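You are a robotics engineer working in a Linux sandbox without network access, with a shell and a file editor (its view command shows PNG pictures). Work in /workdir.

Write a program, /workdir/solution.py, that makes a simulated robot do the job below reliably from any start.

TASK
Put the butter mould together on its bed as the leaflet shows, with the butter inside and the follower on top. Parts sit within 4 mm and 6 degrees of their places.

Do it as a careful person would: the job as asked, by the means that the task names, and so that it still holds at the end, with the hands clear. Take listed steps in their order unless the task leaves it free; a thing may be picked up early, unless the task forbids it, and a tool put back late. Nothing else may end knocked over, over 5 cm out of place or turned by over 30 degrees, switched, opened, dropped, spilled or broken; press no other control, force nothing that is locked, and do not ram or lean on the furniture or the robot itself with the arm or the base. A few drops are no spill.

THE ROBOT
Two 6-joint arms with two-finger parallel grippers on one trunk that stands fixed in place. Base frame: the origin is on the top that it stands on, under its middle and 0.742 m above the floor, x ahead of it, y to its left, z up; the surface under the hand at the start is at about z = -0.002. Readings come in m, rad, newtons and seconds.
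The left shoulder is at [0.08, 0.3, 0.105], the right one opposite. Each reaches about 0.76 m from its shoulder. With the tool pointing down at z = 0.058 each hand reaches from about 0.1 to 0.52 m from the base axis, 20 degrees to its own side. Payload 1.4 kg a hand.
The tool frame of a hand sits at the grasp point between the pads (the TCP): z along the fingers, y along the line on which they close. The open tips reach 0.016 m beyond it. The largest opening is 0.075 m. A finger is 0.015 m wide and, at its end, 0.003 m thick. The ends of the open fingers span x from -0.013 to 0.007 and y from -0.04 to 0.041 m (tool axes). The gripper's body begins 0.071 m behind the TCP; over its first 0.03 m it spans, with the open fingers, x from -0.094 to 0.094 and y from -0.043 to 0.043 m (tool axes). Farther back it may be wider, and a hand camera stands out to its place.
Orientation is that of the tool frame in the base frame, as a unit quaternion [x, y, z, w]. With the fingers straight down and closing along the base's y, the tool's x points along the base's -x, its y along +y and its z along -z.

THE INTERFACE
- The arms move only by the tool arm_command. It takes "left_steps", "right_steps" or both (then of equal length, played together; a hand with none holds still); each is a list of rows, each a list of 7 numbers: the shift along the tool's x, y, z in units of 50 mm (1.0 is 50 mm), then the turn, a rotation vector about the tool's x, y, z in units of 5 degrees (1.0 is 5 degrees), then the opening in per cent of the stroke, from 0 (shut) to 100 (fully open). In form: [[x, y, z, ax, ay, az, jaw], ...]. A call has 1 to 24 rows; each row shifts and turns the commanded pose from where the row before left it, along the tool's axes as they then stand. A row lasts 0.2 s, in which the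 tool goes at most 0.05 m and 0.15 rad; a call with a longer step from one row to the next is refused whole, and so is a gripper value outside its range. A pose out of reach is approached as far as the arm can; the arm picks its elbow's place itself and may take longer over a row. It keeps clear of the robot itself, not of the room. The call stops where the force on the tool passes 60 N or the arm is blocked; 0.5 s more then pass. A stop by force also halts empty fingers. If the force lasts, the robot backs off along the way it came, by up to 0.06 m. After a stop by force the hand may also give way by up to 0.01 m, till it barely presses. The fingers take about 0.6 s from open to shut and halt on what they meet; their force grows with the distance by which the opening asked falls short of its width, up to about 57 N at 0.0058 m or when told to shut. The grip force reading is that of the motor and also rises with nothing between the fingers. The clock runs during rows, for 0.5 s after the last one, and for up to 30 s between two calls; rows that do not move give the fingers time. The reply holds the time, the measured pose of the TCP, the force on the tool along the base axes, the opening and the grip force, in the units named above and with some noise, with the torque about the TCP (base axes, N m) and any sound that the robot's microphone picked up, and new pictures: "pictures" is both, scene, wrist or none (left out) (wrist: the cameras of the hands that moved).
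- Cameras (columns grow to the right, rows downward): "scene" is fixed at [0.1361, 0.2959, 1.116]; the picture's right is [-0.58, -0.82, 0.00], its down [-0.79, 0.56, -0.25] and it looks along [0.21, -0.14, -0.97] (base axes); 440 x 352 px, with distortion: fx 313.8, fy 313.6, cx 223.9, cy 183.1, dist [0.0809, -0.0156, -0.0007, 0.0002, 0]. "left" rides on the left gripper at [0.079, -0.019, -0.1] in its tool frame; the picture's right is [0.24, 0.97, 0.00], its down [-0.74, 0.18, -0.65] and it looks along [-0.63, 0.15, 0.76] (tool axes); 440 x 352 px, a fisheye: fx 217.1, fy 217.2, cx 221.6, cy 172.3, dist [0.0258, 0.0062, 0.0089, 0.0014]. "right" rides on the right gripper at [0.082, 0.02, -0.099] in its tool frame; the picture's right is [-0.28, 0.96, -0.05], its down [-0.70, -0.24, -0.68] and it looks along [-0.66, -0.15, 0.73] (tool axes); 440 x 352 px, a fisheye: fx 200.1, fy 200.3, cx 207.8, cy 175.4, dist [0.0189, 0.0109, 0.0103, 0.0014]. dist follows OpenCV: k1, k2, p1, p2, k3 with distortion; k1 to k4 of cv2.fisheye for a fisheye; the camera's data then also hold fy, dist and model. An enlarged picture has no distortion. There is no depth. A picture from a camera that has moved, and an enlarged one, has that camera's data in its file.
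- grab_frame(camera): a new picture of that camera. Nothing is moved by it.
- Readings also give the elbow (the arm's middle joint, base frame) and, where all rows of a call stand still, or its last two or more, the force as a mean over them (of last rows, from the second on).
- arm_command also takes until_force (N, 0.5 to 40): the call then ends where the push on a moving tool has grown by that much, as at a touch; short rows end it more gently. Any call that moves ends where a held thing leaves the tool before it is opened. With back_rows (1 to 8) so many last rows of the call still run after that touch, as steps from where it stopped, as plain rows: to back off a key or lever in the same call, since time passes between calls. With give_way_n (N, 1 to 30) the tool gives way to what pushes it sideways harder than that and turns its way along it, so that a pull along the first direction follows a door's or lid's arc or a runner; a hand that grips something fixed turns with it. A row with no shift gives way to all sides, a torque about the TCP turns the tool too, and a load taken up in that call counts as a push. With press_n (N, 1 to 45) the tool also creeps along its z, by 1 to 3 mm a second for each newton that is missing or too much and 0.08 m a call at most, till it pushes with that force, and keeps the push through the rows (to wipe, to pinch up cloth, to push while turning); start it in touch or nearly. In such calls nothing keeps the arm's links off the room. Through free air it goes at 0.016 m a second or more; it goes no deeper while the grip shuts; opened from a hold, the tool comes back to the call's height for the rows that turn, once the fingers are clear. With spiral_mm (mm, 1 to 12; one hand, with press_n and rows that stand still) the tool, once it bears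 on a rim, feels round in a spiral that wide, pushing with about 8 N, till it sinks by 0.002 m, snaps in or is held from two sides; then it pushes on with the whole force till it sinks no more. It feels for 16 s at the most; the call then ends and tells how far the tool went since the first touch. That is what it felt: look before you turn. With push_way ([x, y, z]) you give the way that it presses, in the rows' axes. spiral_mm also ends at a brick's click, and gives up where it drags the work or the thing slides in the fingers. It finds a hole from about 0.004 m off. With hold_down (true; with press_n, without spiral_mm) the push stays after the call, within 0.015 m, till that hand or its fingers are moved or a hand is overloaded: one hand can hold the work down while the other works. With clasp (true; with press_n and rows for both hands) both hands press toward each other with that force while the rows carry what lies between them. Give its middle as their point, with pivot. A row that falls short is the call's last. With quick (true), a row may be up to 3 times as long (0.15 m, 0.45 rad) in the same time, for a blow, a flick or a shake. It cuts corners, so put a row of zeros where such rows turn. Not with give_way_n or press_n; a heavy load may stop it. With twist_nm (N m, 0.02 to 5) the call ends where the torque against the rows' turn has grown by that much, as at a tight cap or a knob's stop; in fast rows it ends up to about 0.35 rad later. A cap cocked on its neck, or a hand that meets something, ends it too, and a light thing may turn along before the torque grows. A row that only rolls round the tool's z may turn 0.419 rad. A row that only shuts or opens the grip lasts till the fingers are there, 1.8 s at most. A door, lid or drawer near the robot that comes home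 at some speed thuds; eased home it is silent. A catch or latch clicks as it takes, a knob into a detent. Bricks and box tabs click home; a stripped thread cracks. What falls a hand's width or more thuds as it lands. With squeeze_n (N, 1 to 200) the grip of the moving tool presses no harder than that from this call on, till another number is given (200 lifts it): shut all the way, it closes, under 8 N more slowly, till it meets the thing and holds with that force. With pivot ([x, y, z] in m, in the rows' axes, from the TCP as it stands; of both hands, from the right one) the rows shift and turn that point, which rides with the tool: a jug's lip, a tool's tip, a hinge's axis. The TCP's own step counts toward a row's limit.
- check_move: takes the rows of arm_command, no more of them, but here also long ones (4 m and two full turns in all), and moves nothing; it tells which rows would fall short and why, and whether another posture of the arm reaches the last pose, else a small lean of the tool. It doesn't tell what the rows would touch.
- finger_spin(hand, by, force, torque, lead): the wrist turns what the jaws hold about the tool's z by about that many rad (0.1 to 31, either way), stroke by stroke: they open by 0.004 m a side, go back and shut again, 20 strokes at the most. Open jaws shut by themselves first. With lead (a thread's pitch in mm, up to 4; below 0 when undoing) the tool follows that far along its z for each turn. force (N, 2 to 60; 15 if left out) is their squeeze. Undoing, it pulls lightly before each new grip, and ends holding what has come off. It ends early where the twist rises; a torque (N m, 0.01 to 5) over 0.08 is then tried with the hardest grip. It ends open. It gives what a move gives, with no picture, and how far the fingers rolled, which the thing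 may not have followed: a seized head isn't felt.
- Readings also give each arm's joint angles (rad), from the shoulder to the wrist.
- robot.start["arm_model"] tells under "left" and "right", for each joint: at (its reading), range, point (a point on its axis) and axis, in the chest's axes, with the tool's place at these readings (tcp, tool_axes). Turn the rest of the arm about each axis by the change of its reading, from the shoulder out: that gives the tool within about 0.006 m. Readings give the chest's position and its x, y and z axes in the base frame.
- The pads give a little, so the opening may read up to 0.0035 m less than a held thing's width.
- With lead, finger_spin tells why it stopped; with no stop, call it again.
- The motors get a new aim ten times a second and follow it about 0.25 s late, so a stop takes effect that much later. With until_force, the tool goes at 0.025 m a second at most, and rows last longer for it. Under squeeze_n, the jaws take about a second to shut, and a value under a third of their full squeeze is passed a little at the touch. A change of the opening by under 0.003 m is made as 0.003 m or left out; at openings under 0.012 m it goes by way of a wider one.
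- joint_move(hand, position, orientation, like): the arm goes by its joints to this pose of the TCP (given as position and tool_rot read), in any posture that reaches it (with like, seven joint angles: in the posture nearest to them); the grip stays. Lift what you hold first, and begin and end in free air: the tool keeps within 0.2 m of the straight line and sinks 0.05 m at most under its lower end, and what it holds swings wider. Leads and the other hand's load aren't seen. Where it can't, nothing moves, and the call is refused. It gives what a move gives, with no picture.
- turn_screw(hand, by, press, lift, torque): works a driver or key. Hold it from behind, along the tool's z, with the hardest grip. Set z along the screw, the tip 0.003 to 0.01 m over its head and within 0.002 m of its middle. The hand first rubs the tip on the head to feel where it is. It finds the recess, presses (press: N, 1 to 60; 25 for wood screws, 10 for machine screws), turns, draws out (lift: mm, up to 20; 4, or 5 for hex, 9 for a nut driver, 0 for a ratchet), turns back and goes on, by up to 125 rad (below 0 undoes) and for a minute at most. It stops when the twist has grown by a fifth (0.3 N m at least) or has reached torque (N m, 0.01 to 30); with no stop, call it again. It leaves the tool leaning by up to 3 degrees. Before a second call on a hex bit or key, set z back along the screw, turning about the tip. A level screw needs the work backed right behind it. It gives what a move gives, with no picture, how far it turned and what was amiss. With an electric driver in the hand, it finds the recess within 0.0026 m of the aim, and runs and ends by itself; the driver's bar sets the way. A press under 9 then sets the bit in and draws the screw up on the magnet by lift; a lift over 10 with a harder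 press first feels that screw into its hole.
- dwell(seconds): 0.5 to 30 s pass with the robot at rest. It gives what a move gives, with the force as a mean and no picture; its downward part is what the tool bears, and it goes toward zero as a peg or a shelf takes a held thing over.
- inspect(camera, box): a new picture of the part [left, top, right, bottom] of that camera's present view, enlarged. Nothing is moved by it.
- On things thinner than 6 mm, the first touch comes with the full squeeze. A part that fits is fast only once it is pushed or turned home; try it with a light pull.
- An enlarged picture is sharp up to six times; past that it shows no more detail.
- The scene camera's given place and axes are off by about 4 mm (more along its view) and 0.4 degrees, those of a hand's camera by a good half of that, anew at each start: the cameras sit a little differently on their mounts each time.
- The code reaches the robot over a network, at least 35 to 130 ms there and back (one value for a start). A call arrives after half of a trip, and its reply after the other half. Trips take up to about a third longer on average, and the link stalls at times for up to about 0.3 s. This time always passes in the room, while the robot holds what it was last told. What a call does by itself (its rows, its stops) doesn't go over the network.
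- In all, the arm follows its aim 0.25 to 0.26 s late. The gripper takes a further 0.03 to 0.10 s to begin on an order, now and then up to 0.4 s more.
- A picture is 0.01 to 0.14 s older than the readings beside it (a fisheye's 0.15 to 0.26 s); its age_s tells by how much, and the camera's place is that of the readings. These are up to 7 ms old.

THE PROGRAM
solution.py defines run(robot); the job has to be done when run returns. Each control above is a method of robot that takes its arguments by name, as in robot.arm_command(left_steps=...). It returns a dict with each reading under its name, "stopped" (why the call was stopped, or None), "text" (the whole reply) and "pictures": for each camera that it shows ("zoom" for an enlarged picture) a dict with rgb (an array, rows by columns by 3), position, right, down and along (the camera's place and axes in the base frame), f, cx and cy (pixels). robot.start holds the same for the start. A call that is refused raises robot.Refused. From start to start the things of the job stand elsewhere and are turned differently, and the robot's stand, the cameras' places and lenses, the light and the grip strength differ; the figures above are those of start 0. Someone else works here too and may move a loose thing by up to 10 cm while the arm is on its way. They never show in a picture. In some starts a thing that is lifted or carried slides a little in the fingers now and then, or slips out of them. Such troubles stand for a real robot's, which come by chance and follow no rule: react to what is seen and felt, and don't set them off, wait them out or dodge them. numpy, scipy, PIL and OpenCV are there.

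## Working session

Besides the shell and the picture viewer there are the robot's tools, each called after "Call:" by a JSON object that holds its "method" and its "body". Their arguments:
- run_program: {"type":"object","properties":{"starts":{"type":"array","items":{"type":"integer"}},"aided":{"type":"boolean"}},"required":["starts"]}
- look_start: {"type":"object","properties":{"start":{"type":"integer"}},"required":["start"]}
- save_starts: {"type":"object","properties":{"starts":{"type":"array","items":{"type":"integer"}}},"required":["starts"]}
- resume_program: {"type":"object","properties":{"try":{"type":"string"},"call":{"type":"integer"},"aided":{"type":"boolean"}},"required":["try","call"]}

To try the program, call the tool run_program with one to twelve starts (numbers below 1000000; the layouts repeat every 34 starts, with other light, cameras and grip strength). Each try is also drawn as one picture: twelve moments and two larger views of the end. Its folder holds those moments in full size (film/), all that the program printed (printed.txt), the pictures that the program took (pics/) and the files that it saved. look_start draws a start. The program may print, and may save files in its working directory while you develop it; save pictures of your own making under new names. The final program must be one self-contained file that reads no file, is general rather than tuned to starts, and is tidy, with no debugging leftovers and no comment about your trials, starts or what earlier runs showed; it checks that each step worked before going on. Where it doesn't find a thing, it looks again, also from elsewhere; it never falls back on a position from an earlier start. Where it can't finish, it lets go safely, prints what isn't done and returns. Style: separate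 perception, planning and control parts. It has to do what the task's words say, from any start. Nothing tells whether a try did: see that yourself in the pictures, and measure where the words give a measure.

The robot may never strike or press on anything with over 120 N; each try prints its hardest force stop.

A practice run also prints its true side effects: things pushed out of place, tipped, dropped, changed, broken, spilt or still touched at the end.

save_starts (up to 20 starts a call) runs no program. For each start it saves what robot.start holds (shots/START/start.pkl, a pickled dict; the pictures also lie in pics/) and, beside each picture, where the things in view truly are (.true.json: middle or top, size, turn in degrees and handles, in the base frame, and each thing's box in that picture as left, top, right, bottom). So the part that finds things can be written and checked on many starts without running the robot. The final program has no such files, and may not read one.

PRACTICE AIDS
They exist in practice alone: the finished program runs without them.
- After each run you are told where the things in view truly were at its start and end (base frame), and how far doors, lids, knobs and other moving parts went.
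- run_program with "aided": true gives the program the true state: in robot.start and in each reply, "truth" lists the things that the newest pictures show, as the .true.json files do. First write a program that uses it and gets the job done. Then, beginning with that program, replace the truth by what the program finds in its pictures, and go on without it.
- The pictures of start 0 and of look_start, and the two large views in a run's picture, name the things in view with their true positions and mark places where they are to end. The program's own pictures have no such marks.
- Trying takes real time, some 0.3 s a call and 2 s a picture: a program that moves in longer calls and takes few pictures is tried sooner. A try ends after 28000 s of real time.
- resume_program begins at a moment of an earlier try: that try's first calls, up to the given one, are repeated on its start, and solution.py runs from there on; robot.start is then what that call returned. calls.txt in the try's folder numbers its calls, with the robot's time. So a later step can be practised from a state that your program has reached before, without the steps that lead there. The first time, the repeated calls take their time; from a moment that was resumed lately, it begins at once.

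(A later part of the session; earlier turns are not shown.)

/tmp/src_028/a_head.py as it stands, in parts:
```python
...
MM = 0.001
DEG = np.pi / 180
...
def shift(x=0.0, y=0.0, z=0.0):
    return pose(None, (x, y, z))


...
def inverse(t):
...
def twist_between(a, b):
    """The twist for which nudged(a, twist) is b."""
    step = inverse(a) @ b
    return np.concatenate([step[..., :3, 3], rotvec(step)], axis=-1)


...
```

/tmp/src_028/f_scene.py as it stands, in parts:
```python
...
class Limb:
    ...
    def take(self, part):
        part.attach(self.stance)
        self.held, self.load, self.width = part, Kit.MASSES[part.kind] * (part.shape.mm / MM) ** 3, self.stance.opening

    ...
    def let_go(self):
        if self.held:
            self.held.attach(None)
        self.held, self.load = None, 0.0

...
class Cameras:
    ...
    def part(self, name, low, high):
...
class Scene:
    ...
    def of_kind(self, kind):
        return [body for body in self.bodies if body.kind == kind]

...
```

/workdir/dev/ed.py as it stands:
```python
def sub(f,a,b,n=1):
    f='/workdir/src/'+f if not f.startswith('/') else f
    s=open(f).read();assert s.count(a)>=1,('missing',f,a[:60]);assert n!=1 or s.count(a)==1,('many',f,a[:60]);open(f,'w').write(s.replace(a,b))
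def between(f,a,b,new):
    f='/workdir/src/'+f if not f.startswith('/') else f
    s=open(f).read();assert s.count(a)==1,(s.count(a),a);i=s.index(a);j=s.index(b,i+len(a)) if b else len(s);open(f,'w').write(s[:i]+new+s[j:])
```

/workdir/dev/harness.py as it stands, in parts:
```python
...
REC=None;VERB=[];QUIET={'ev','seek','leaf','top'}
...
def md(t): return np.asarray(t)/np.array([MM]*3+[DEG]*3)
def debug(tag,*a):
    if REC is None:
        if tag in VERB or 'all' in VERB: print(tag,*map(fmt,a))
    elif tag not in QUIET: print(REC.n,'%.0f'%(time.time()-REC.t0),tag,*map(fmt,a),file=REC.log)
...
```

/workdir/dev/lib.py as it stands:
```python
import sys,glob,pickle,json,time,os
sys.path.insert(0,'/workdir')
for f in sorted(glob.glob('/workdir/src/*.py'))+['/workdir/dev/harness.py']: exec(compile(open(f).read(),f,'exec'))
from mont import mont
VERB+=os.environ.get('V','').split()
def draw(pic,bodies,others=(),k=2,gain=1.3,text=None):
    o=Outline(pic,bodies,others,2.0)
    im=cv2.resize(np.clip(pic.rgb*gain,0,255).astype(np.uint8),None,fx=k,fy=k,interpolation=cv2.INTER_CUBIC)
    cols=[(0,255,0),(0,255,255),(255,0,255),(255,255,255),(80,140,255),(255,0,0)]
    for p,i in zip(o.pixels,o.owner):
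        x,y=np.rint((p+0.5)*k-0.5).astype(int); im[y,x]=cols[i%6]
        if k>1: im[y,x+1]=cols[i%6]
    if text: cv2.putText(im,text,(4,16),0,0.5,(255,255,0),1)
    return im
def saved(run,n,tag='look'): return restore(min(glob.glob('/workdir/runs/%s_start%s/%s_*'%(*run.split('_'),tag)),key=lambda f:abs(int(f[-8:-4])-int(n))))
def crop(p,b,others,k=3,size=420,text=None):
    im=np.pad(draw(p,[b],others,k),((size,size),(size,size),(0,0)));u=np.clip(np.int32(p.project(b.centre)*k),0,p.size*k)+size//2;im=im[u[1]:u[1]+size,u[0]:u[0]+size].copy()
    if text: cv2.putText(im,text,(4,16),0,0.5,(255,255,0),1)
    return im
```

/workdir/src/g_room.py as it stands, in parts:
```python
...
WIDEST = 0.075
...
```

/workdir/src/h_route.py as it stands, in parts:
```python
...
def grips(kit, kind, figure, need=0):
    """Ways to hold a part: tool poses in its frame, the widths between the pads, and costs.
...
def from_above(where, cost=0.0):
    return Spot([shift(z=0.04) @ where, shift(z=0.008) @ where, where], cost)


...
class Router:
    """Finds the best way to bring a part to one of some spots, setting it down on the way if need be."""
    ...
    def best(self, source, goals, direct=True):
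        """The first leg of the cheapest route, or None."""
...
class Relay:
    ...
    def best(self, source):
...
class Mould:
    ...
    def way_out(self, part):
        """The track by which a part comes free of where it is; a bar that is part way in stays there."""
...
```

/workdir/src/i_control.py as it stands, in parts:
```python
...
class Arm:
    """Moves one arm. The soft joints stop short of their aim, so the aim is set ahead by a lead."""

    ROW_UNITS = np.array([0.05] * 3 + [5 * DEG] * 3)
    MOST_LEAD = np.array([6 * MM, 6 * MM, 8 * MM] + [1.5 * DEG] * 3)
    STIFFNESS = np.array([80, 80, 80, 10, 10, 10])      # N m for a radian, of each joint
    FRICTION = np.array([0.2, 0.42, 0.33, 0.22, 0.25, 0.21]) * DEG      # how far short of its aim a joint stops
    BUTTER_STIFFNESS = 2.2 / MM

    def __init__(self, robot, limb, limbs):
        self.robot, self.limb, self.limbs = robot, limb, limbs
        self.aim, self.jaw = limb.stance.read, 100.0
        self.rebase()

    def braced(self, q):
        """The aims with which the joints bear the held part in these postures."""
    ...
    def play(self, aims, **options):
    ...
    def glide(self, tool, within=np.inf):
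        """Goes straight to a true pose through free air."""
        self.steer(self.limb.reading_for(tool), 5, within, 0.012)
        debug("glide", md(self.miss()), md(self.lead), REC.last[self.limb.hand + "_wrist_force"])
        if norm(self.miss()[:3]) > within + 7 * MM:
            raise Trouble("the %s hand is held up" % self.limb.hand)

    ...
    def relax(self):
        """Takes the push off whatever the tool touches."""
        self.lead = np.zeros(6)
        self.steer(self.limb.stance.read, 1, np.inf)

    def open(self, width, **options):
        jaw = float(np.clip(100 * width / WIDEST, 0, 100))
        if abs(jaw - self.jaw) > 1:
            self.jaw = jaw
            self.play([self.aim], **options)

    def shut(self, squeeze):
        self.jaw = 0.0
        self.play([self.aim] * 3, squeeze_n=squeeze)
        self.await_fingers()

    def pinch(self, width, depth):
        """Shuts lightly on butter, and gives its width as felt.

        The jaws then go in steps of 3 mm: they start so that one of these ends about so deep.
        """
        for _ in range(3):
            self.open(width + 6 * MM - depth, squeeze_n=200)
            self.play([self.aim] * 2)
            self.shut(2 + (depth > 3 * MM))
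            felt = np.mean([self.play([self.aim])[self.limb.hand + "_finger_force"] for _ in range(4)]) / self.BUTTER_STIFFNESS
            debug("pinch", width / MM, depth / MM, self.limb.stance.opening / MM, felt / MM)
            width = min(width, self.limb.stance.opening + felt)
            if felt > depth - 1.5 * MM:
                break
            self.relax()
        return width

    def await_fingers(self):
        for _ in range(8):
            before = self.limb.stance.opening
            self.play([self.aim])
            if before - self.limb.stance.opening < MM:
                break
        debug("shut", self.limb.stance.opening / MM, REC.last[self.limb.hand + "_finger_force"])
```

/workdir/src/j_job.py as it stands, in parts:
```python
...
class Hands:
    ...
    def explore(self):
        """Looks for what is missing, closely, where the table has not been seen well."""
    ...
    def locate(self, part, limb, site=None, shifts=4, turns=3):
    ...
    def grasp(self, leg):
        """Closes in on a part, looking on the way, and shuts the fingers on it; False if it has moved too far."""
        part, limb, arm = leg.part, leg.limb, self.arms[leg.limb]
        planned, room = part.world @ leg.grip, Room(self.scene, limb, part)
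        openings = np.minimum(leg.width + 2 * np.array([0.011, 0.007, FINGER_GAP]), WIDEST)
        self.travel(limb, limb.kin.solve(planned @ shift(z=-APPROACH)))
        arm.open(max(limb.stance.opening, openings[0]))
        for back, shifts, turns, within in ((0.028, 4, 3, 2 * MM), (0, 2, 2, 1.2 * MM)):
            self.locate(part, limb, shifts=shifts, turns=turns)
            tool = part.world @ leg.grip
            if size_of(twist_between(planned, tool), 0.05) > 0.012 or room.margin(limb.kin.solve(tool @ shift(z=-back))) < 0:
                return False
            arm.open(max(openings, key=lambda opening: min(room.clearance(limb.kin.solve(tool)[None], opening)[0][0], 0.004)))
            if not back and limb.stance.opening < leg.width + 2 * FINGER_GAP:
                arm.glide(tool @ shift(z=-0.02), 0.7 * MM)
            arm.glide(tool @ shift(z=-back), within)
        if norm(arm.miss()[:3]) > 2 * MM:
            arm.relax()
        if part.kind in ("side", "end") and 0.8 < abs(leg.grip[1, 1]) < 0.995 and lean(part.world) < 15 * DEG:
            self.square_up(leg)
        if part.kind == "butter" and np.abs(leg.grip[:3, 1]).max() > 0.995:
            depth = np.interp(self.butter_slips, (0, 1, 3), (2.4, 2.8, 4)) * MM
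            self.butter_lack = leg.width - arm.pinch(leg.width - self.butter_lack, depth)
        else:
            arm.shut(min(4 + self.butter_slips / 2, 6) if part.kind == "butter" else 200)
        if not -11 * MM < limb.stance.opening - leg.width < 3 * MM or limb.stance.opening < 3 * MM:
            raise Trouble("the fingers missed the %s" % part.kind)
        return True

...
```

```bash
cd /workdir && python - <<'E'
exec(open('dev/ed.py').read())
between('i_control.py','    def pinch(self','    def await_fingers','''    def pinch(self, width, force):
        """Grips butter with up to this force, and gives its width as felt.

        Told to shut, the jaws would go in steps of 3 mm, which is too coarse. So they touch it ever deeper, from
        an open start each time, and are told to shut only to keep their grip. They travel in whole millimetres
        and overdo what is left over, so a little less than such a distance is asked.
        """
        depth = 2 * MM
        for _ in range(8):
            start = self.feel(width + 5 * MM, 2)[0]
            goal = start - np.floor((start - width + depth) / MM) * MM
            felt = self.feel(goal + 0.25 * MM, 4)[1]
            debug("pinch", width / MM, (width - goal) / MM, self.limb.stance.opening / MM, felt)
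            width = goal + felt / self.BUTTER_STIFFNESS
            if felt > force - 1.5:
                break
            depth = force / self.BUTTER_STIFFNESS
            self.relax()
        self.shut(1)
        return width

    def feel(self, width, readings):
        """Sends the jaws to an opening; gives the opening that they reach and their force."""
        self.jaw = float(min(100 * width / WIDEST, 100))
        replies = [self.play([self.aim] * (1 if k else 3), squeeze_n=200) for k in range(readings)]
        return np.mean([[reply[self.limb.hand + name] for name in ("_grip_width", "_finger_force")] for reply in replies], axis=0)

''')
sub('i_control.py','BUTTER_STIFFNESS = 2.2 / MM','BUTTER_STIFFNESS = 1.7 / MM     # of a grip on it')
between('j_job.py','        if part.kind == "butter" and np.abs(leg.grip','        if not -11 * MM','''        if part.kind == "butter":
            self.butter_lack = leg.width - arm.pinch(leg.width - self.butter_lack, min(5 + 0.4 * self.butter_slips, 7))
        else:
            arm.shut(200)
''')
E
cat > dev/h_lift.py <<'E'
H=job.hands;S=job.scene
while not S.of_kind('butter'): H.explore()
p=S.of_kind('butter')[0]
def plan(k):
    ways=[g for g in grips(S.kit,'butter',job.planner.figure,1) if (np.abs(g[0][:3,1]).max()<.995)==bool(cfg.get('skew')) and g[0][2,2]<-.8]
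    if cfg.get('skew'): ways=[g for g in ways if abs(np.arccos(np.abs(g[0][:3,1]).max())/DEG-cfg['skew'][k%len(cfg['skew'])])<2]
    return Router(S,p,ways).best(job.mould.way_out(p),[from_above(p.world)])
for k in range(cfg['n']):
    H.butter_slips=cfg['v'][k*len(cfg['v'])//cfg['n']]
    try:
        leg=plan(k)
        while not H.grasp(leg): leg=plan(k)
    except Trouble as e: debug('LIFT grasp',str(e)[:40])
    limb=leg.limb;arm=H.arms[limb];h=limb.hand
    op=lambda: REC.last[h+'_grip_width']/MM
    F=lambda: REC.last[h+'_finger_force']
    o=[H.butter_slips,'lack',H.butter_lack/MM,op(),F()]
    z0=REC.last[h+'_wrist_force'][2];T=limb.tool;limb.take(p);g0=p.local.copy()
    try:
        arm.glide(shift(z=.018)@T);o+=['up',op(),F(),'fz',REC.last[h+'_wrist_force'][2]-z0]
        arm.play([arm.aim]*20);o+=['wait',op(),F()]
        H.locate(p,limb);sl=md(twist_between(inverse(g0),inverse(p.local)));o+=['slide',sl[2],sl[4]]
        arm.glide(shift(z=max(-sl[2],0)*MM)@T)
    except Trouble as e: o+=['LEFT',str(e)[:20]]
    debug('LIFT',*o)
    limb.let_go();arm.open(WIDEST);arm.glide(T@shift(z=-.05));p.local=T@inverse(leg.grip);H.locate(p,limb)
    H.butter_lack=0 if cfg.get('skew') else H.butter_lack+np.random.uniform(-1,1)*MM
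E
./mk.sh '{"hook":"h_lift.py","steps":0,"n":20,"v":[0,0,1,2,3]}'
```

```text
(no output)
```

Call:
{"method": "run_program", "body": {"starts": [379,377,345], "aided": true}}

```text
start 379: the program ran to its end; ended at 791 s after 835 calls; force stops 0; side effects: bm butter broken; picture: runs/058_start379/film.png
truly, at the start (base frame, m): long mould side middle [0.5, -0.03, 0.03], turned -84.0 degrees; short mould end middle [0.431, 0.019, 0.025], turned 96.0 degrees; tie bar middle [0.477, -0.229, 0.003], turned 50.0 degrees; brass pin middle [0.16, -0.122, -0.002], turned -118.0 degrees; long mould side middle [0.551, -0.025, 0.03], turned -84.0 degrees; short mould end middle [0.443, -0.092, 0.025], turned 96.0 degrees; tie bar middle [0.406, -0.312, 0.003], turned -106.0 degrees; brass pin middle [0.191, -0.313, -0.002], turned 164.0 degrees; butter pat middle [0.233, 0.228, 0.014], turned -22.0 degrees; knobbed follower middle [0.14, 0.022, 0.018], turned 79.0 degrees; marble slab middle [0.387, 0.192, -0.005], turned -70.0 degrees; butter mould leaflet middle [0.633, 0.335, 0.113], turned -93.0 degrees; pin holder middle [0.151, -0.174, 0.007], turned -66.0 degrees; board holder middle [0.494, -0.03, 0.0], turned -84.0 degrees; buttermilk jug middle [0.707, -0.498, 0.096], turned 117.0 degrees
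truly, at the end (base frame, m): long mould side middle [0.5, -0.03, 0.03], turned -84.0 degrees; short mould end middle [0.431, 0.019, 0.025], turned 96.0 degrees; tie bar middle [0.477, -0.229, 0.003], turned 50.0 degrees; brass pin middle [0.16, -0.122, -0.002], turned -118.0 degrees; long mould side middle [0.551, -0.025, 0.03], turned -84.0 degrees; short mould end middle [0.443, -0.092, 0.025], turned 96.0 degrees; tie bar middle [0.406, -0.312, 0.003], turned -106.0 degrees; brass pin middle [0.191, -0.313, -0.002], turned 164.0 degrees; butter pat middle [0.22, 0.25, 0.014], turned -21.0 degrees; knobbed follower middle [0.14, 0.022, 0.018], turned 79.0 degrees; pin holder middle [0.151, -0.174, 0.007], turned -66.0 degrees; marble slab middle [0.387, 0.192, -0.005], turned -70.0 degrees; board holder middle [0.494, -0.03, 0.0], turned -84.0 degrees; butter mould leaflet middle [0.633, 0.335, 0.113], turned -93.0 degrees
Not in place: side, end, bar, pin, butter, follower.

start 377: the program ran to its end; ended at 791 s after 832 calls; force stops 0; side effects: none; picture: runs/058_start377/film.png
truly, at the start (base frame, m): long mould side middle [0.465, 0.093, 0.032], turned -98.0 degrees; short mould end middle [0.409, 0.159, 0.028], turned -98.0 degrees; tie bar middle [0.395, -0.252, 0.005], turned -83.0 degrees; brass pin middle [0.4, -0.158, -0.001], turned 79.0 degrees; long mould side middle [0.518, 0.086, 0.032], turned -98.0 degrees; short mould end middle [0.393, 0.044, 0.028], turned 82.0 degrees; tie bar middle [0.422, -0.079, 0.005], turned 75.0 degrees; brass pin middle [0.25, -0.069, -0.001], turned 73.0 degrees; butter pat middle [0.448, 0.305, 0.024], turned -100.0 degrees; knobbed follower middle [0.308, 0.368, 0.02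], turned -72.0 degrees; marble slab middle [0.427, 0.369, -0.004], turned -100.0 degrees; buttermilk jug middle [0.542, -0.431, 0.097], turned 55.0 degrees; board holder middle [0.459, 0.094, 0.002], turned -98.0 degrees; butter mould leaflet middle [0.722, 0.387, 0.123], turned -99.0 degrees; pin holder middle [0.123, -0.028, 0.015], turned -104.0 degrees
truly, at the end (base frame, m): long mould side middle [0.465, 0.093, 0.032], turned -98.0 degrees; short mould end middle [0.409, 0.159, 0.028], turned -98.0 degrees; tie bar middle [0.395, -0.252, 0.005], turned -83.0 degrees; brass pin middle [0.4, -0.158, -0.001], turned 79.0 degrees; long mould side middle [0.518, 0.086, 0.032], turned -98.0 degrees; short mould end middle [0.393, 0.044, 0.028], turned 82.0 degrees; tie bar middle [0.422, -0.079, 0.005], turned 75.0 degrees; brass pin middle [0.25, -0.069, -0.001], turned 73.0 degrees; butter pat middle [0.415, 0.297, 0.023], turned -106.0 degrees; knobbed follower middle [0.308, 0.368, 0.02], turned -72.0 degrees; marble slab middle [0.426, 0.37, -0.004], turned -100.0 degrees; buttermilk jug middle [0.542, -0.431, 0.097], turned 55.0 degrees; pin holder middle [0.123, -0.028, 0.015], turned -104.0 degrees
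Not in place: side, end, bar, pin, butter, follower.

start 345: the program ran to its end; ended at 663 s after 750 calls; force stops 0; side effects: bm butter broken; picture: runs/058_start345/film.png
truly, at the start (base frame, m): long mould side middle [0.5, -0.03, 0.03], turned -84.0 degrees; short mould end middle [0.431, 0.019, 0.025], turned 96.0 degrees; tie bar middle [0.477, -0.229, 0.003], turned 50.0 degrees; brass pin middle [0.162, -0.123, -0.002], turned -119.0 degrees; long mould side middle [0.551, -0.025, 0.03], turned -84.0 degrees; short mould end middle [0.443, -0.092, 0.025], turned 96.0 degrees; tie bar middle [0.406, -0.312, 0.003], turned -106.0 degrees; brass pin middle [0.191, -0.314, -0.002], turned 164.0 degrees; butter pat middle [0.233, 0.228, 0.014], turned -22.0 degrees; knobbed follower middle [0.14, 0.022, 0.018], turned 79.0 degrees; marble slab middle [0.387, 0.192, -0.005], turned -70.0 degrees; butter mould leaflet middle [0.633, 0.335, 0.113], turned -93.0 degrees; pin holder middle [0.151, -0.174, 0.007], turned -66.0 degrees; board holder middle [0.494, -0.03, 0.0], turned -84.0 degrees; buttermilk jug middle [0.707, -0.498, 0.096], turned 117.0 degrees
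truly, at the end (base frame, m): long mould side middle [0.5, -0.03, 0.03], turned -84.0 degrees; short mould end middle [0.431, 0.019, 0.025], turned 96.0 degrees; tie bar middle [0.477, -0.229, 0.003], turned 50.0 degrees; brass pin middle [0.162, -0.123, -0.002], turned -119.0 degrees; long mould side middle [0.551, -0.025, 0.03], turned -84.0 degrees; short mould end middle [0.443, -0.092, 0.025], turned 96.0 degrees; tie bar middle [0.406, -0.312, 0.003], turned -106.0 degrees; brass pin middle [0.191, -0.314, -0.002], turned 164.0 degrees; butter pat middle [0.268, 0.219, 0.014], turned -21.0 degrees; knobbed follower middle [0.14, 0.022, 0.018], turned 79.0 degrees; pin holder middle [0.151, -0.174, 0.007], turned -66.0 degrees; marble slab middle [0.387, 0.192, -0.005], turned -70.0 degrees; board holder middle [0.494, -0.03, 0.0], turned -84.0 degrees; butter mould leaflet middle [0.633, 0.335, 0.113], turned -93.0 degrees
Not in place: side, end, bar, pin, butter, follower.
```

```bash
cd /workdir && rm -rf runs/058*/pics; for s in 379 377 345; do echo == $s; grep -E "pinch|LIFT|FAIL" runs/058_start$s/log.txt | awk '/pinch/{printf "%.1f:%.1f ", $(NF-2),$NF; next}{$1="";$2="";print}' | sed -E 's/([0-9]\.[0-9])[0-9]+/\1/g' | cut -c1-170; done
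```

```text
== 379
  LIFT grasp stopped in row 3 (left hand): the held t
  LIFT 0 lack 0.0 52.4 2.9 up 52.4 2.2 fz -3.9 wait 52.4 2.4 slide -3.3 -0.1
1.1:1.3 2.8:4.0   LIFT 0 lack 0.0 52.0 4.4 up 52.0 3.8 fz -2.7 wait 52.0 4.3 slide -4.6 -0.1
1.2:2.8 2.2:3.5 2.5:4.4   LIFT 0 lack -0.0 51.7 4.8 up 51.7 4.7 fz -1.3 wait 51.7 4.0 slide -4.4 -0.0
1.2:1.4 2.4:4.3   LIFT 0 lack -0.1 51.7 3.9 up 51.7 4.6 fz -1.4 wait 51.7 3.9 slide -4.8 -0.0
1.9:3.5 2.6:4.0   LIFT 0 lack 0.0 52.0 4.0 up 52.0 3.7 fz -1.1 wait 52.0 3.8 slide -4.3 -0.0
1.6:4.4   LIFT 0 lack -0.0 51.5 4.4 up 51.5 4.6 fz -2.1 wait 51.5 4.5 slide -4.4 -0.1
1.1:2.4 2.2:2.8 2.1:3.5   LIFT 0 lack 0.0 52.0 3.1 up 52.0 3.3 fz -0.5 wait 52.0 3.7 slide -3.6 -0.1
  LIFT grasp stopped in row 3 (left hand): the held t
  LIFT 0 lack -0.4 52.4 2.7 up 52.4 2.7 fz -0.9 wait 52.4 2.5 slide -3.2 -0.2
1.4:1.1 2.7:3.9 2.4:4.5   LIFT 1 lack -0.1 51.5 4.5 up 51.5 4.8 fz -1.3 wait 51.5 4.2 slide -4.5 -0.2
1.3:1.5 2.7:4.3   LIFT 1 lack 0.1 51.5 4.1 up 51.5 4.7 fz -1.2 wait 51.5 4.6 slide -4.4 -0.2
1.7:2.9 2.2:4.2   LIFT 1 lack -0.1 51.7 3.7 up 51.7 4.4 fz -0.9 wait 51.7 3.8 slide -3.9 -0.1
1.3:1.8 2.8:4.0   LIFT 1 lack 0.0 51.7 4.1 up 51.7 4.4 fz -0.2 wait 51.7 4.0 slide -4.0 -0.1
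2.0:2.7 3.1:5.6   LIFT 2 lack 0.0 47.1 14.0 up 46.9 18.0 fz -1.8 wait 47.6 5.1 slide -2.6 0.6
1.1:0.0 2.9:2.0 2.8:5.1   LIFT 2 lack 3.5 47.8 5.4 up 47.8 5.1 fz -2.0 wait 47.8 5.2 slide 0.1 0.7
1.5:4.5   LIFT 2 lack 3.0 48.5 4.8 up 48.5 4.6 fz -1.2 wait 48.5 4.2 slide -0.8 4.9
1.5:3.4 3.3:6.0   LIFT 2 lack 2.7 45.3 6.3 up 45.3 6.3 fz -4.3 wait 45.3 5.3 slide -6.6 3.6
1.6:0.1 3.0:1.2 3.6:6.2   LIFT 3 lack 5.7 44.4 6.2 up 44.6 6.2 fz -1.8 wait 44.6 5.8 slide -0.2 0.5
1.8:1.6 3.6:7.0   LIFT 3 lack 5.5 44.4 5.6 up 44.4 5.4 fz -3.5 wait 44.4 5.8 slide -3.1 1.4
1.5:0.7 3.1:5.0   LIFT 3 lack 6.3 45.1 5.1 up 45.1 5.6 fz -2.2 wait 45.1 5.5 slide -3.6 2.0
1.6:0.8 3.1:5.8   LIFT 3 lack 6.7 43.7 6.0 up 43.7 5.8 fz -0.3 wait 43.7 5.5 slide -3.4 0.6
== 377
1.5:2.2 2.6:4.9   LIFT 0 lack -0.0 53.4 4.8 up 53.4 5.2 fz -3.2 wait 53.4 5.1 slide -1.1 2.7
1.9:2.2 2.7:4.8   LIFT 0 lack -0.0 53.4 4.9 up 53.4 5.0 fz -3.7 wait 53.4 5.1 slide -1.6 2.6
1.5:2.3 2.6:5.1   LIFT 0 lack -0.1 53.4 5.1 up 53.4 5.1 fz -3.7 wait 53.4 4.5 slide -2.2 2.6
1.2:2.2 2.6:5.0   LIFT 0 lack -0.0 53.4 5.2 up 53.4 4.9 fz -3.1 wait 53.4 4.2 slide -0.7 2.0
1.8:2.4 2.8:4.9   LIFT 0 lack -0.0 53.4 4.9 up 53.4 5.1 fz -2.2 wait 53.4 5.4 slide -1.2 2.0
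1.3:4.0   LIFT 0 lack -0.2 53.7 3.7 up 53.7 3.5 fz -1.8 wait 53.7 3.6 slide -1.4 2.1
1.3:1.6 2.9:3.8   LIFT 0 lack 0.2 53.7 4.1 up 53.7 3.6 fz -4.6 wait 53.7 4.0 slide -1.7 2.2
1.0:1.8 2.0:2.5 2.8:5.3   LIFT 0 lack -0.2 53.4 5.2 up 53.4 4.8 fz -4.8 wait 53.4 5.9 slide -0.8 1.7
  LIFT grasp stopped in row 3 (left hand): the held t
  LIFT 1 lack 0.6 52.7 8.2 up 52.7 7.3 fz -1.9 wait 52.7 8.0 slide -1.2 1.6
  LIFT grasp stopped in row 3 (left hand): the held t
  LIFT 1 lack -0.3 54.1 2.7 up 54.1 2.5 fz -2.5 wait 54.1 2.9 slide -18.1 -4.3
1.4:2.7 2.3:3.5 2.5:4.1   LIFT 1 lack 0.1 53.7 4.2 up 53.7 4.3 fz -2.6 wait 53.7 4.4 slide -1.3 2.3
1.1:2.9 3.0:5.6   LIFT 1 lack -0.1 53.0 5.6 up 53.0 5.5 fz -3.1 wait 53.0 5.2 slide -1.8 2.4
1.2:2.1 2.5:5.1   LIFT 2 lack -0.1 53.4 5.1 up 53.4 5.1 fz -3.3 wait 53.4 4.7 slide -1.5 2.3
1.1:2.4 2.7:4.9   LIFT 2 lack -0.0 53.4 5.0 up 53.4 5.1 fz -3.1 wait 53.4 5.0 slide -1.4 2.2
1.7:2.1 2.6:5.2   LIFT 2 lack -0.2 53.4 5.2 up 53.4 4.7 fz -2.8 wait 53.4 5.0 slide -1.6 2.4
1.6:2.4 2.7:5.1   LIFT 2 lack -0.1 53.4 4.3 up 53.4 4.7 fz -3.9 wait 53.4 5.1 slide -1.5 2.3
  LIFT grasp stopped in row 3 (left hand): the held t
  LIFT 3 lack 0.6 53.0 5.6 up 53.0 5.1 fz -5.5 wait 53.0 5.6 slide -3.9 -0.5
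1.4:2.4 2.7:5.0   LIFT 3 lack -0.1 53.4 5.5 up 53.4 4.7 fz -2.5 wait 53.4 4.7 slide -1.5 2.2
1.3:1.2 3.4:5.5   LIFT 3 lack -0.1 53.0 5.4 up 53.0 4.9 fz -4.9 wait 53.0 5.2 slide -1.5 2.4
1.9:2.2 2.7:4.8   LIFT 3 lack 0.0 53.4 5.3 up 53.4 5.0 fz -4.3 wait 53.4 4.5 slide -1.8 2.3
== 345
  LIFT grasp stopped in row 1 (left hand): the held t
  LIFT 0 lack 0.0 52.4 3.2 up 52.4 1.6 fz -2.2 wait 52.4 2.6 slide -18.9 1.2
1.3:1.1 2.7:4.0   LIFT 0 lack 0.1 51.8 4.2 up 51.8 3.6 fz -5.9 wait 51.8 3.9 slide -19.5 -0.1 LEFT stopped in row 2 (le
  LIFT grasp stopped in row 3 (left hand): the held t
  LIFT 0 lack 0.0 52.4 3.3 up 52.4 2.5 fz -1.7 wait 52.4 2.3 slide -18.5 -0.4
  LIFT grasp stopped in row 3 (left hand): the held t
  LIFT 0 lack -0.4 52.4 2.5 up 52.4 2.6 fz -1.4 wait 52.4 2.5 slide -18.7 2.0
1.7:0.8 2.1:3.9   LIFT 0 lack 0.0 51.8 4.3 up 52.1 4.6 fz -4.4 wait 51.8 3.8 slide -19.6 1.6 LEFT stopped in row 2 (le
  LIFT grasp stopped in row 3 (left hand): the held t
  LIFT 0 lack -0.1 52.4 2.8 up 52.4 3.1 fz 1.0 wait 52.4 2.5 slide -19.4 2.4
1.5:2.6 2.0:3.4 2.5:4.3   LIFT 0 lack -0.0 51.8 4.1 up 51.8 4.4 fz -3.5 wait 51.8 4.4 slide -20.0 1.2 LEFT stopped in row 2 (le
1.4:2.6 2.4:3.5   LIFT 0 lack 0.2 52.1 3.7 LEFT stopped in row 3 (le
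  LIFT grasp stopped in row 3 (left hand): the held t
  LIFT 1 lack -0.1 52.4 2.4 up 52.1 0.2 fz -1.1 wait 52.1 0.0 slide -18.3 -0.1
  LIFT grasp stopped in row 3 (left hand): the held t
  LIFT 1 lack -0.3 52.4 2.6 up 52.7 3.1 fz -0.4 wait 52.1 0.0 slide -18.6 -0.0
  LIFT grasp stopped in row 3 (left hand): the held t
  LIFT 1 lack -0.0 52.4 2.8 up 52.1 0.0 fz 0.5 wait 52.1 0.0 slide -20.5 -0.5
  LIFT grasp stopped in row 3 (left hand): the held t
  LIFT 1 lack -0.1 52.4 2.6 up 52.4 2.9 fz -0.8 wait 52.4 2.8 slide -17.8 2.2
1.7:4.5   LIFT 2 lack -0.1 51.6 4.0 LEFT stopped in row 4 (le
1.8:2.5 3.1:5.5   LIFT 2 lack 0.0 51.3 5.0 up 51.3 5.0 fz -3.3 wait 51.3 5.3 slide -3.4 2.4
1.1:2.8 2.4:3.7 3.4:6.6   LIFT 2 lack -0.4 47.8 15.7 up 45.6 18.3 fz -4.3 wait 46.7 6.3 slide -9.9 2.3
1.4:0.1 3.1:0.0 3.0:4.0 2.5:4.7   LIFT 2 lack 4.5 47.0 4.8 up 47.0 5.3 fz -5.3 wait 47.0 4.4 slide -18.0 1.8 LEFT stopped in row 2 (le
1.5:4.5 2.8:4.8   LIFT 3 lack 3.9 47.5 4.7 up 47.3 3.7 fz -1.8 wait 47.3 3.5 slide -5.9 1.0
1.9:3.5 3.6:6.6   LIFT 3 lack 4.1 46.7 5.7 up 46.7 4.9 fz -5.0 wait 46.7 5.0 slide 8.1 4.1
  LIFT grasp stopped in row 3 (left hand): the held t
  LIFT 3 lack 4.5 48.3 2.6 up 48.3 1.3 fz -2.3 wait 48.3 1.7 slide -7.6 0.8
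1.2:3.3 3.1:6.6   LIFT 3 lack 4.0 46.2 5.7 up 46.2 5.9 fz -4.8 wait 46.2 6.0 slide 10.9 1.9
```

```bash
cd /workdir && cat dev/tr.py; grep -n -E "LIFT|glide" runs/058_start379/log.txt | sed -n 5,22p | cut -c1-200; python dev/tr.py 058_start379 butter 100 220 2>&1 | head -20; sed -n '/def way_out/,/^    def [a-z]/p' src/h_route.py
```

```text
# tr.py 018_343 side 120 140 : truth track (changes only)
import json,sys
r,k,a,b=sys.argv[1:5];T=json.load(open('/workdir/runs/%s_start%s/truth.json'%tuple(r.split('_'))));last=None
for n,t in T:
    if int(a)<=n<=int(b) and t:
        o=[(*[round(v*1000) for v in x['centre']],round(x['yaw']),x['tilt']) for x in t if k in x['name']]
        if o!=last: print(n,o)
        last=o
50:64 152 glide [0.87 -0.21 0.76 -0.22 -0.39 0.30] [1.00 -0.79 -2.12 -0.19 -0.16 -0.09] [-0.80 0.60 -1.10]
51:64 152 LIFT 0 lack 0.00 52.40 2.90 up 52.40 2.20 fz -3.90 wait 52.40 2.40 slide -3.37 -0.16
53:66 155 glide [-1.26 0.45 0.57 0.29 0.33 0.11] [0.48 -0.61 -1.89 -0.07 -0.02 -0.05] [-0.80 0.20 -0.10]
64:76 165 glide [0.38 -0.04 0.87 -0.06 0.04 -0.23] [0.13 -0.01 0.31 -0.02 0.01 -0.08] [-0.60 1.00 0.40]
70:82 171 glide [0.02 0.27 -0.87 -0.01 0.44 0.15] [0.19 -0.04 -0.03 -0.10 0.05 -0.17] [1.60 -0.30 0.20]
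76:98 192 glide [1.04 -0.43 -3.24 0.11 0.08 -0.24] [1.01 -0.42 -3.17 0.11 0.08 -0.23] [0.10 0.20 -2.40]
81:104 203 glide [1.14 0.02 1.34 -0.23 -0.28 0.34] [1.58 -0.41 -2.50 -0.01 -0.06 -0.06] [0.40 0.60 -0.50]
82:104 203 LIFT 0 lack 0.05 52.00 4.40 up 52.00 3.80 fz -2.70 wait 52.00 4.30 slide -4.60 -0.10
84:106 206 glide [-1.62 0.36 1.37 0.01 0.24 0.00] [0.58 -0.18 -1.65 0.00 0.09 -0.06] [1.00 0.00 0.80]
96:117 218 glide [-1.22 0.25 0.03 0.16 0.25 -0.12] [0.96 -0.20 0.03 -0.25 0.02 -0.02] [-1.30 0.90 -0.90]
101:122 223 glide [0.05 0.07 1.02 0.10 0.09 -0.29] [0.98 -0.17 0.39 -0.22 0.05 -0.12] [0.60 0.20 0.00]
109:145 251 glide [1.49 -0.22 -2.26 -0.08 0.24 0.03] [1.15 -0.17 -1.75 -0.06 0.19 0.02] [0.40 0.40 -1.00]
114:151 262 glide [1.17 -0.49 0.63 -0.10 -0.46 -0.13] [1.63 -0.37 -1.49 -0.10 -0.00 -0.03] [-0.30 0.00 -0.70]
115:151 262 LIFT 0 lack -0.07 51.70 4.80 up 51.70 4.70 fz -1.30 wait 51.70 4.00 slide -4.43 -0.01
117:153 264 glide [-1.92 1.09 0.02 0.25 0.37 0.05] [0.41 0.32 -1.48 0.06 0.23 -0.00] [-0.10 -1.20 -0.50]
128:163 274 glide [0.41 -0.50 0.30 -0.12 -0.12 -0.08] [0.14 -0.17 0.11 -0.04 -0.04 -0.03] [1.10 -0.80 -0.30]
133:168 278 glide [0.34 -0.36 0.36 -0.21 -0.04 0.06] [0.26 -0.30 0.23 -0.11 -0.06 -0.01] [-0.50 -1.10 1.00]
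139:184 297 glide [0.78 -0.52 -1.67 -0.03 -0.12 0.01] [0.42 -0.28 -0.91 -0.02 -0.06 0.01] [0.00 -0.40 -1.10]
Traceback (most recent call last):
  File "/workdir/dev/tr.py", line 3, in <module>
    r,k,a,b=sys.argv[1:5];T=json.load(open('/workdir/runs/%s_start%s/truth.json'%tuple(r.split('_'))));last=None
                                      ~~~~^^^^^^^^^^^^^^^^^^^^^^^^^^^^^^^^^^^^^^^^^^^^^^^^^^^^^^^^^^^
FileNotFoundError: [Errno 2] No such file or directory: '/workdir/runs/058_startstart379/truth.json'
    def way_out(self, part):
        """The track by which a part comes free of where it is; a bar that is part way in stays there."""
        if part.kind == "pin" and abs(part.world[2, 2]) < 0.95:
            part.local = part.local @ turn(z=wrap(24 * np.arctan2(part.world[2, 1], part.world[2, 0])) / 24)
        seat, out = self.entered(part)
        if seat is None:
            return np.array([shift(z=0.035) @ part.world, part.world])
        rise = 0 if part.kind == "bar" else self.ways_in(part)[0].track[0, 2, 3] - seat[2, 3] - out
        return np.array([shift(z=rise) @ part.world, part.world])

    def undone(self):
```

```bash
cd /workdir && python dev/tr.py 058_379 butter 150 320 2>&1 | head -20; sed -n 64,84p runs/058_start379/log.txt | cut -c1-220; sed -n '/^class Limb/,/^class Cameras/p' src/f_scene.py
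```

```text
150 [(231, 227, 35, -22, 0), (633, 335, 113, -93, 0)]
151 [(230, 226, 19, -22, 0), (633, 335, 113, -93, 0)]
152 [(231, 226, 14, -22, 0), (633, 335, 113, -93, 0)]
184 [(230, 227, 34, -22, 0), (633, 335, 113, -93, 0)]
190 [(230, 227, 19, -22, 0), (633, 335, 113, -93, 0)]
191 [(230, 227, 14, -22, 0), (633, 335, 113, -93, 0)]
224 [(230, 227, 34, -22, 0), (633, 335, 113, -93, 0)]
230 [(228, 228, 19, -22, 0), (633, 335, 113, -93, 0)]
231 [(228, 227, 14, -21, 0), (633, 335, 113, -93, 0)]
256 [(229, 227, 35, -21, 0), (633, 335, 113, -93, 0)]
262 [(227, 228, 17, -21, 0), (633, 335, 113, -93, 0)]
263 [(227, 227, 14, -22, 0), (633, 335, 113, -93, 0)]
283 [(227, 228, 14, -22, 0), (633, 335, 113, -93, 0)]
294 [(228, 228, 14, -22, 0), (633, 335, 113, -93, 0)]
303 [(228, 228, 35, -22, 0), (633, 335, 113, -93, 0)]
309 [(226, 229, 17, -22, 0), (633, 335, 113, -93, 0)]
310 [(226, 229, 14, -22, 0), (633, 335, 113, -93, 0)]
76 165 glide [0.38 -0.04 0.87 -0.06 0.04 -0.23] [0.13 -0.01 0.31 -0.02 0.01 -0.08] [-0.60 1.00 0.40]
80 168 aim [0.73 [0.17 0.17 -0.09 0.07 -0.01 -0.15]]
80 169 marks bed:0.61/187 fol:0.59/24 hol:0.65/25 end:0.00/0 sid:0.00/0 sid:0.53/7 end:0.48/5
80 169 look butter  4 0.82 418 0.99 1.00 all 0.74 body [-0.18 1.46 0.64 2.71 0.20 -0.07] hand [-0.02 0.36 -0.10 0.08 -0.02 -0.08]
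81 171 steer [0.12 -0.33 -0.07 -0.21 -0.33 -0.42] [0.18 -0.13 0.28 -0.10 -0.10 -0.23]
82 171 steer [0.02 0.27 -0.87 -0.01 0.44 0.15] [0.19 -0.04 -0.03 -0.10 0.05 -0.17]
82 171 glide [0.02 0.27 -0.87 -0.01 0.44 0.15] [0.19 -0.04 -0.03 -0.10 0.05 -0.17] [1.60 -0.30 0.20]
88 179 pinch 54.19 1.09 53.10 1.30
89 180 steer [0.00 0.00 0.00 0.00 0.00 0.00] [0.00 0.00 0.00 0.00 0.00 0.00]
95 188 pinch 53.86 2.76 52.00 4.03
97 190 shut 52.00 4.40
98 192 steer [1.04 -0.43 -3.24 0.11 0.08 -0.24] [1.01 -0.42 -3.17 0.11 0.08 -0.23]
98 192 glide [1.04 -0.43 -3.24 0.11 0.08 -0.24] [1.01 -0.42 -3.17 0.11 0.08 -0.23] [0.10 0.20 -2.40]
103 201 aim [0.66 [-0.05 0.47 -0.11 -0.06 -0.01 -0.07]]
103 201 marks bed:0.62/233 fol:0.66/33 hol:0.65/22 end:0.00/0 sid:0.00/0 sid:0.00/0 end:0.49/9
103 201 look butter held 4 0.65 352 0.82 0.99 all 0.64 body [-0.19 -1.01 -4.69 -1.89 -0.09 -0.37] hand [0.04 0.35 -0.26 -0.11 -0.05 -0.10]
104 203 steer [1.14 0.02 1.34 -0.23 -0.28 0.34] [1.58 -0.41 -2.50 -0.01 -0.06 -0.06]
104 203 glide [1.14 0.02 1.34 -0.23 -0.28 0.34] [1.58 -0.41 -2.50 -0.01 -0.06 -0.06] [0.40 0.60 -0.50]
104 203 LIFT 0 lack 0.05 52.00 4.40 up 52.00 3.80 fz -2.70 wait 52.00 4.30 slide -4.60 -0.10
106 206 steer [-1.62 0.36 1.37 0.01 0.24 0.00] [0.58 -0.18 -1.65 0.00 0.09 -0.06]
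106 206 glide [-1.62 0.36 1.37 0.01 0.24 0.00] [0.58 -0.18 -1.65 0.00 0.09 -0.06] [1.00 0.00 0.80]
class Limb:
    """What is known of one arm."""

    def __init__(self, hand, start):
        self.hand, self.held, self.load, self.width, self.stance = hand, None, 0.0, 0.0, None
        self.figure = Figure(hand, inverse(self.reading(start)) @ Picture.placed(start["pictures"][hand]))
        self.kin, self.calibration = self.figure.kin, Calibration(self.figure.kin)
        self.setbacks = []      # the postures in which steps have failed
        self.update(start)

    def reading(self, reply):
        return pose(Rotation.from_quat(reply[self.hand + "_tool_rot"]).as_matrix(), reply[self.hand + "_position"])

    def update(self, reply):
        read, opening, old = self.reading(reply), reply[self.hand + "_grip_width"], self.stance
        if not old or abs(opening - old.opening) > MM or norm(twist_between(old.read, read) * (1, 1, 1, 0.07, 0.07, 0.07)) > 0.4 * MM:
            self.stance = Stance(self, read, opening)
        if self.held:
            self.held.parent = self.stance

    @property
    def tool(self):
        return self.stance.local

    @property
    def posture(self):
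        return self.kin.solve(self.tool)

    @property
    def cargo(self):
        """Points of the held part in the tool's frame."""
        return apply(self.held.local, dots(self.held.shape)) if self.held else None

    def take(self, part):
        part.attach(self.stance)
        self.held, self.load, self.width = part, Kit.MASSES[part.kind] * (part.shape.mm / MM) ** 3, self.stance.opening

    def still_holds(self):
        return self.stance.opening > max(0.35 * self.width, 2.5 * MM)

    def let_go(self):
        if self.held:
            self.held.attach(None)
        self.held, self.load = None, 0.0

    def reading_for(self, tool):
        """What the motors will read when the tool is truly at this pose."""
        read = tool
        for _ in range(3):
            read = tool @ inverse(nudged(np.eye(4), self.calibration.error(read, self.load)[0]))
        return read


class Cameras:
```

```bash
cd /workdir && cat dev/look.py; ls runs/058_start379 | grep look | head -12; OMP_NUM_THREADS=1 python dev/look.py 058_379 80 103; sed -n 68,76p src/c_kit.py; grep -h "look butter held" runs/052*/log.txt | cut -c1-110 | awk '$6==4' | head -40
```

```text
# usage: look.py run_dir n1 n2 ...   (re-measures saved looks, draws overlays)
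exec(open('/workdir/dev/lib.py').read())
VERB+=os.environ.get('V','').split();ims=[]
for n in sys.argv[1:]:
    if '_' in n: RUN=n;continue
    S,b,limb,doubt,P=restore(min(glob.glob('runs/%s_start%s/look_*'%tuple(RUN.split('_'))),key=lambda f:abs(int(f[-8:-4])-int(n))))
    t=time.time();ok=S.measure(b,limb,doubt,P) if not os.environ.get('RAW') else 0;print(n,ok,'%.1fs'%(time.time()-t),fmt(inverse(S.bed.local)@b.world))
    row=[draw(p,[b]+[m for m in S.marks() if m is not b],S.bodies,1,text=n) for p in P]
    ims+=row+[row[0]*0]*(4-len(row))
mont(ims,4,'/tmp/a.png')
look_0048.pkl
look_0053.pkl
look_0063.pkl
look_0070.pkl
look_0075.pkl
look_0080.pkl
look_0103.pkl
look_0110.pkl
look_0115.pkl
look_0121.pkl
look_0150.pkl
look_0157.pkl
80 True 0.8s <-264.8 -46.4 -22.1 -0.4 0.9 -114.5>
103 True 0.6s <-266.4 -46.5 -5.3 -1.5 2.9 -114.5>
        return shape.finish([about(0, 17), about(0, 17), (-8, 8)], [about(0, 7), about(0, 7), (-52, -8)])

    @staticmethod
    def butter(shape):
        pat = [about(0, 98), about(0, 53), (0, 46)]
        shape.rounded_box(pat, 5.0, BUTTER)
        return shape.finish(pat)

    @staticmethod
1055 2321 look butter held 4 0.25 479 0.97 1.00 all 0.40 body [-1.13 -0.62 -13.19 -0.32 1.59 -0.01] hand [-0.2
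1272 2544 look butter held 4 0.46 468 0.87 0.99 all 0.49 body [0.32 2.18 0.08 -0.14 -0.21 -0.05] hand [0.05 -0
1277 2555 look butter held 4 0.46 504 0.74 0.99 all 0.56 body [0.88 0.10 -6.59 0.39 -1.39 -0.04] hand [0.33 0.
1282 2564 look butter held 4 0.45 507 0.77 0.99 all 0.56 body [-0.40 -0.06 0.37 -0.22 0.88 0.06] hand [0.33 0.
1289 2573 look butter held 4 0.50 502 0.74 0.99 all 0.57 body [0.85 0.07 -1.06 0.53 -1.58 -0.10] hand [-0.60 -
1304 2591 look butter held 4 0.38 294 0.69 0.92 all 0.49 body [1.30 0.38 -1.17 0.57 -1.15 0.43] hand [0.68 0.4
917 1843 look butter held 4 0.47 363 0.90 0.99 all 0.50 body [-5.46 -0.56 -13.90 -1.93 5.18 -0.46] hand [-0.91
980 1920 look butter held 4 0.36 474 0.55 1.00 all 0.45 body [0.46 -3.24 0.31 -1.82 -0.00 -0.24] hand [-0.29 -
985 1931 look butter held 4 0.39 480 0.73 0.99 all 0.51 body [-0.77 0.25 -5.55 1.69 -0.56 -0.12] hand [-0.43 0
992 1938 look butter held 4 0.38 480 0.74 0.99 all 0.51 body [0.11 0.04 -0.01 0.12 -0.08 -0.04] hand [0.45 -0.
1004 1952 look butter held 4 0.33 317 0.57 0.76 all 0.49 body [0.78 0.47 -0.80 0.63 -0.77 -0.18] hand [-0.09 0
735 1423 look butter held 4 0.57 339 0.92 0.99 all 0.59 body [0.19 0.50 -2.69 -0.63 -2.62 -1.37] hand [-0.48 1
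851 1590 look butter held 4 0.39 487 0.85 0.95 all 0.49 body [0.40 4.10 -0.60 2.29 1.81 0.29] hand [-0.83 -0.2
856 1609 look butter held 4 0.48 482 0.74 0.95 all 0.57 body [0.29 -0.86 0.89 -2.51 -1.55 -0.21] hand [-0.88 0
863 1624 look butter held 4 0.43 488 0.71 0.95 all 0.57 body [-0.01 -0.01 -0.14 -0.12 -0.05 -0.13] hand [-0.26
877 1646 look butter held 4 0.33 319 0.69 0.95 all 0.54 body [-1.30 0.19 -1.33 0.99 2.26 -0.73] hand [-0.31 0.
856 1938 look butter held 4 0.49 289 0.69 0.95 all 0.52 body [-0.29 3.13 1.36 -1.18 -0.31 -0.39] hand [-0.30 0
863 1951 look butter held 4 0.42 360 0.71 0.95 all 0.51 body [-0.07 0.06 0.15 -0.28 0.26 0.31] hand [-1.32 0.4
869 1958 look butter held 4 0.45 358 0.71 0.95 all 0.50 body [0.04 0.07 -0.03 0.16 -0.15 -0.00] hand [0.01 -0.
877 1967 look butter held 4 0.43 359 0.72 0.95 all 0.51 body [-0.03 0.03 0.18 0.06 0.01 0.03] hand [0.26 -0.26
914 2017 look butter held 4 0.40 389 0.77 0.98 all 0.51 body [0.15 3.72 0.11 0.26 0.13 -1.00] hand [-0.50 0.29
517 1019 look butter held 4 0.48 341 0.92 0.99 all 0.54 body [-0.63 1.72 -1.37 2.09 2.31 -0.71] hand [-0.71 0.
523 1040 look butter held 4 0.60 506 0.91 0.99 all 0.54 body [0.17 -1.79 -2.03 -2.11 -2.50 0.51] hand [1.10 0.
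530 1048 look butter held 4 0.49 518 0.88 0.99 all 0.48 body [0.04 -0.22 -0.36 -0.08 -0.14 0.10] hand [-0.90 0
537 1057 look butter held 4 0.53 518 0.88 0.99 all 0.50 body [-0.04 0.18 0.28 0.12 0.29 -0.14] hand [0.23 -0.2
781 1471 look butter held 4 0.51 377 0.92 0.99 all 0.51 body [-0.73 -1.87 -0.18 -0.00 -0.11 -0.33] hand [0.50 
786 1487 look butter held 4 0.45 476 0.85 0.99 all 0.54 body [-0.02 -0.19 -0.02 -0.49 -0.07 -0.03] hand [-0.03
792 1499 look butter held 4 0.44 475 0.85 0.98 all 0.53 body [0.12 0.10 -0.15 0.08 -0.34 -0.02] hand [0.09 0.5
804 1517 look butter held 4 0.33 316 0.72 0.94 all 0.47 body [-0.04 -0.15 0.12 0.02 0.28 -0.03] hand [0.18 0.2
775 1555 look butter held 4 0.37 411 0.82 0.99 all 0.53 body [-5.00 0.83 2.93 -0.04 1.30 -0.76] hand [-0.83 0.
781 1568 look butter held 4 0.40 393 0.79 0.99 all 0.55 body [0.08 0.17 -0.04 0.31 -0.16 0.23] hand [0.86 -0.4
794 1588 look butter held 4 0.36 272 0.61 0.93 all 0.48 body [0.68 -0.13 -0.44 -0.10 -0.10 0.10] hand [-0.51 0
861 1591 look butter held 4 0.48 423 0.81 1.00 all 0.54 body [3.64 0.59 2.50 -0.12 -2.24 -0.39] hand [-0.70 -0
867 1600 look butter held 4 0.49 425 0.79 1.00 all 0.53 body [-0.16 0.02 -0.08 -0.01 0.08 -0.04] hand [0.20 -0
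880 1620 look butter held 4 0.45 263 0.64 0.91 all 0.51 body [-2.01 -1.01 0.40 -0.16 -1.87 0.89] hand [-0.34 -
944 1807 look butter held 4 0.43 437 0.73 1.00 all 0.43 body [-2.53 -0.74 0.52 -0.31 3.35 0.32] hand [1.88 -0.
949 1820 look butter held 4 0.46 497 0.87 1.00 all 0.53 body [1.32 1.06 -0.11 0.23 0.24 0.27] hand [-0.17 -0.2
955 1830 look butter held 4 0.44 462 0.87 1.00 all 0.53 body [-0.14 0.07 -0.03 -0.01 0.04 -0.31] hand [0.42 0.
969 1849 look butter held 4 0.42 272 0.74 0.81 all 0.49 body [-0.26 -1.59 0.04 0.28 0.09 0.26] hand [-0.30 -0.
```

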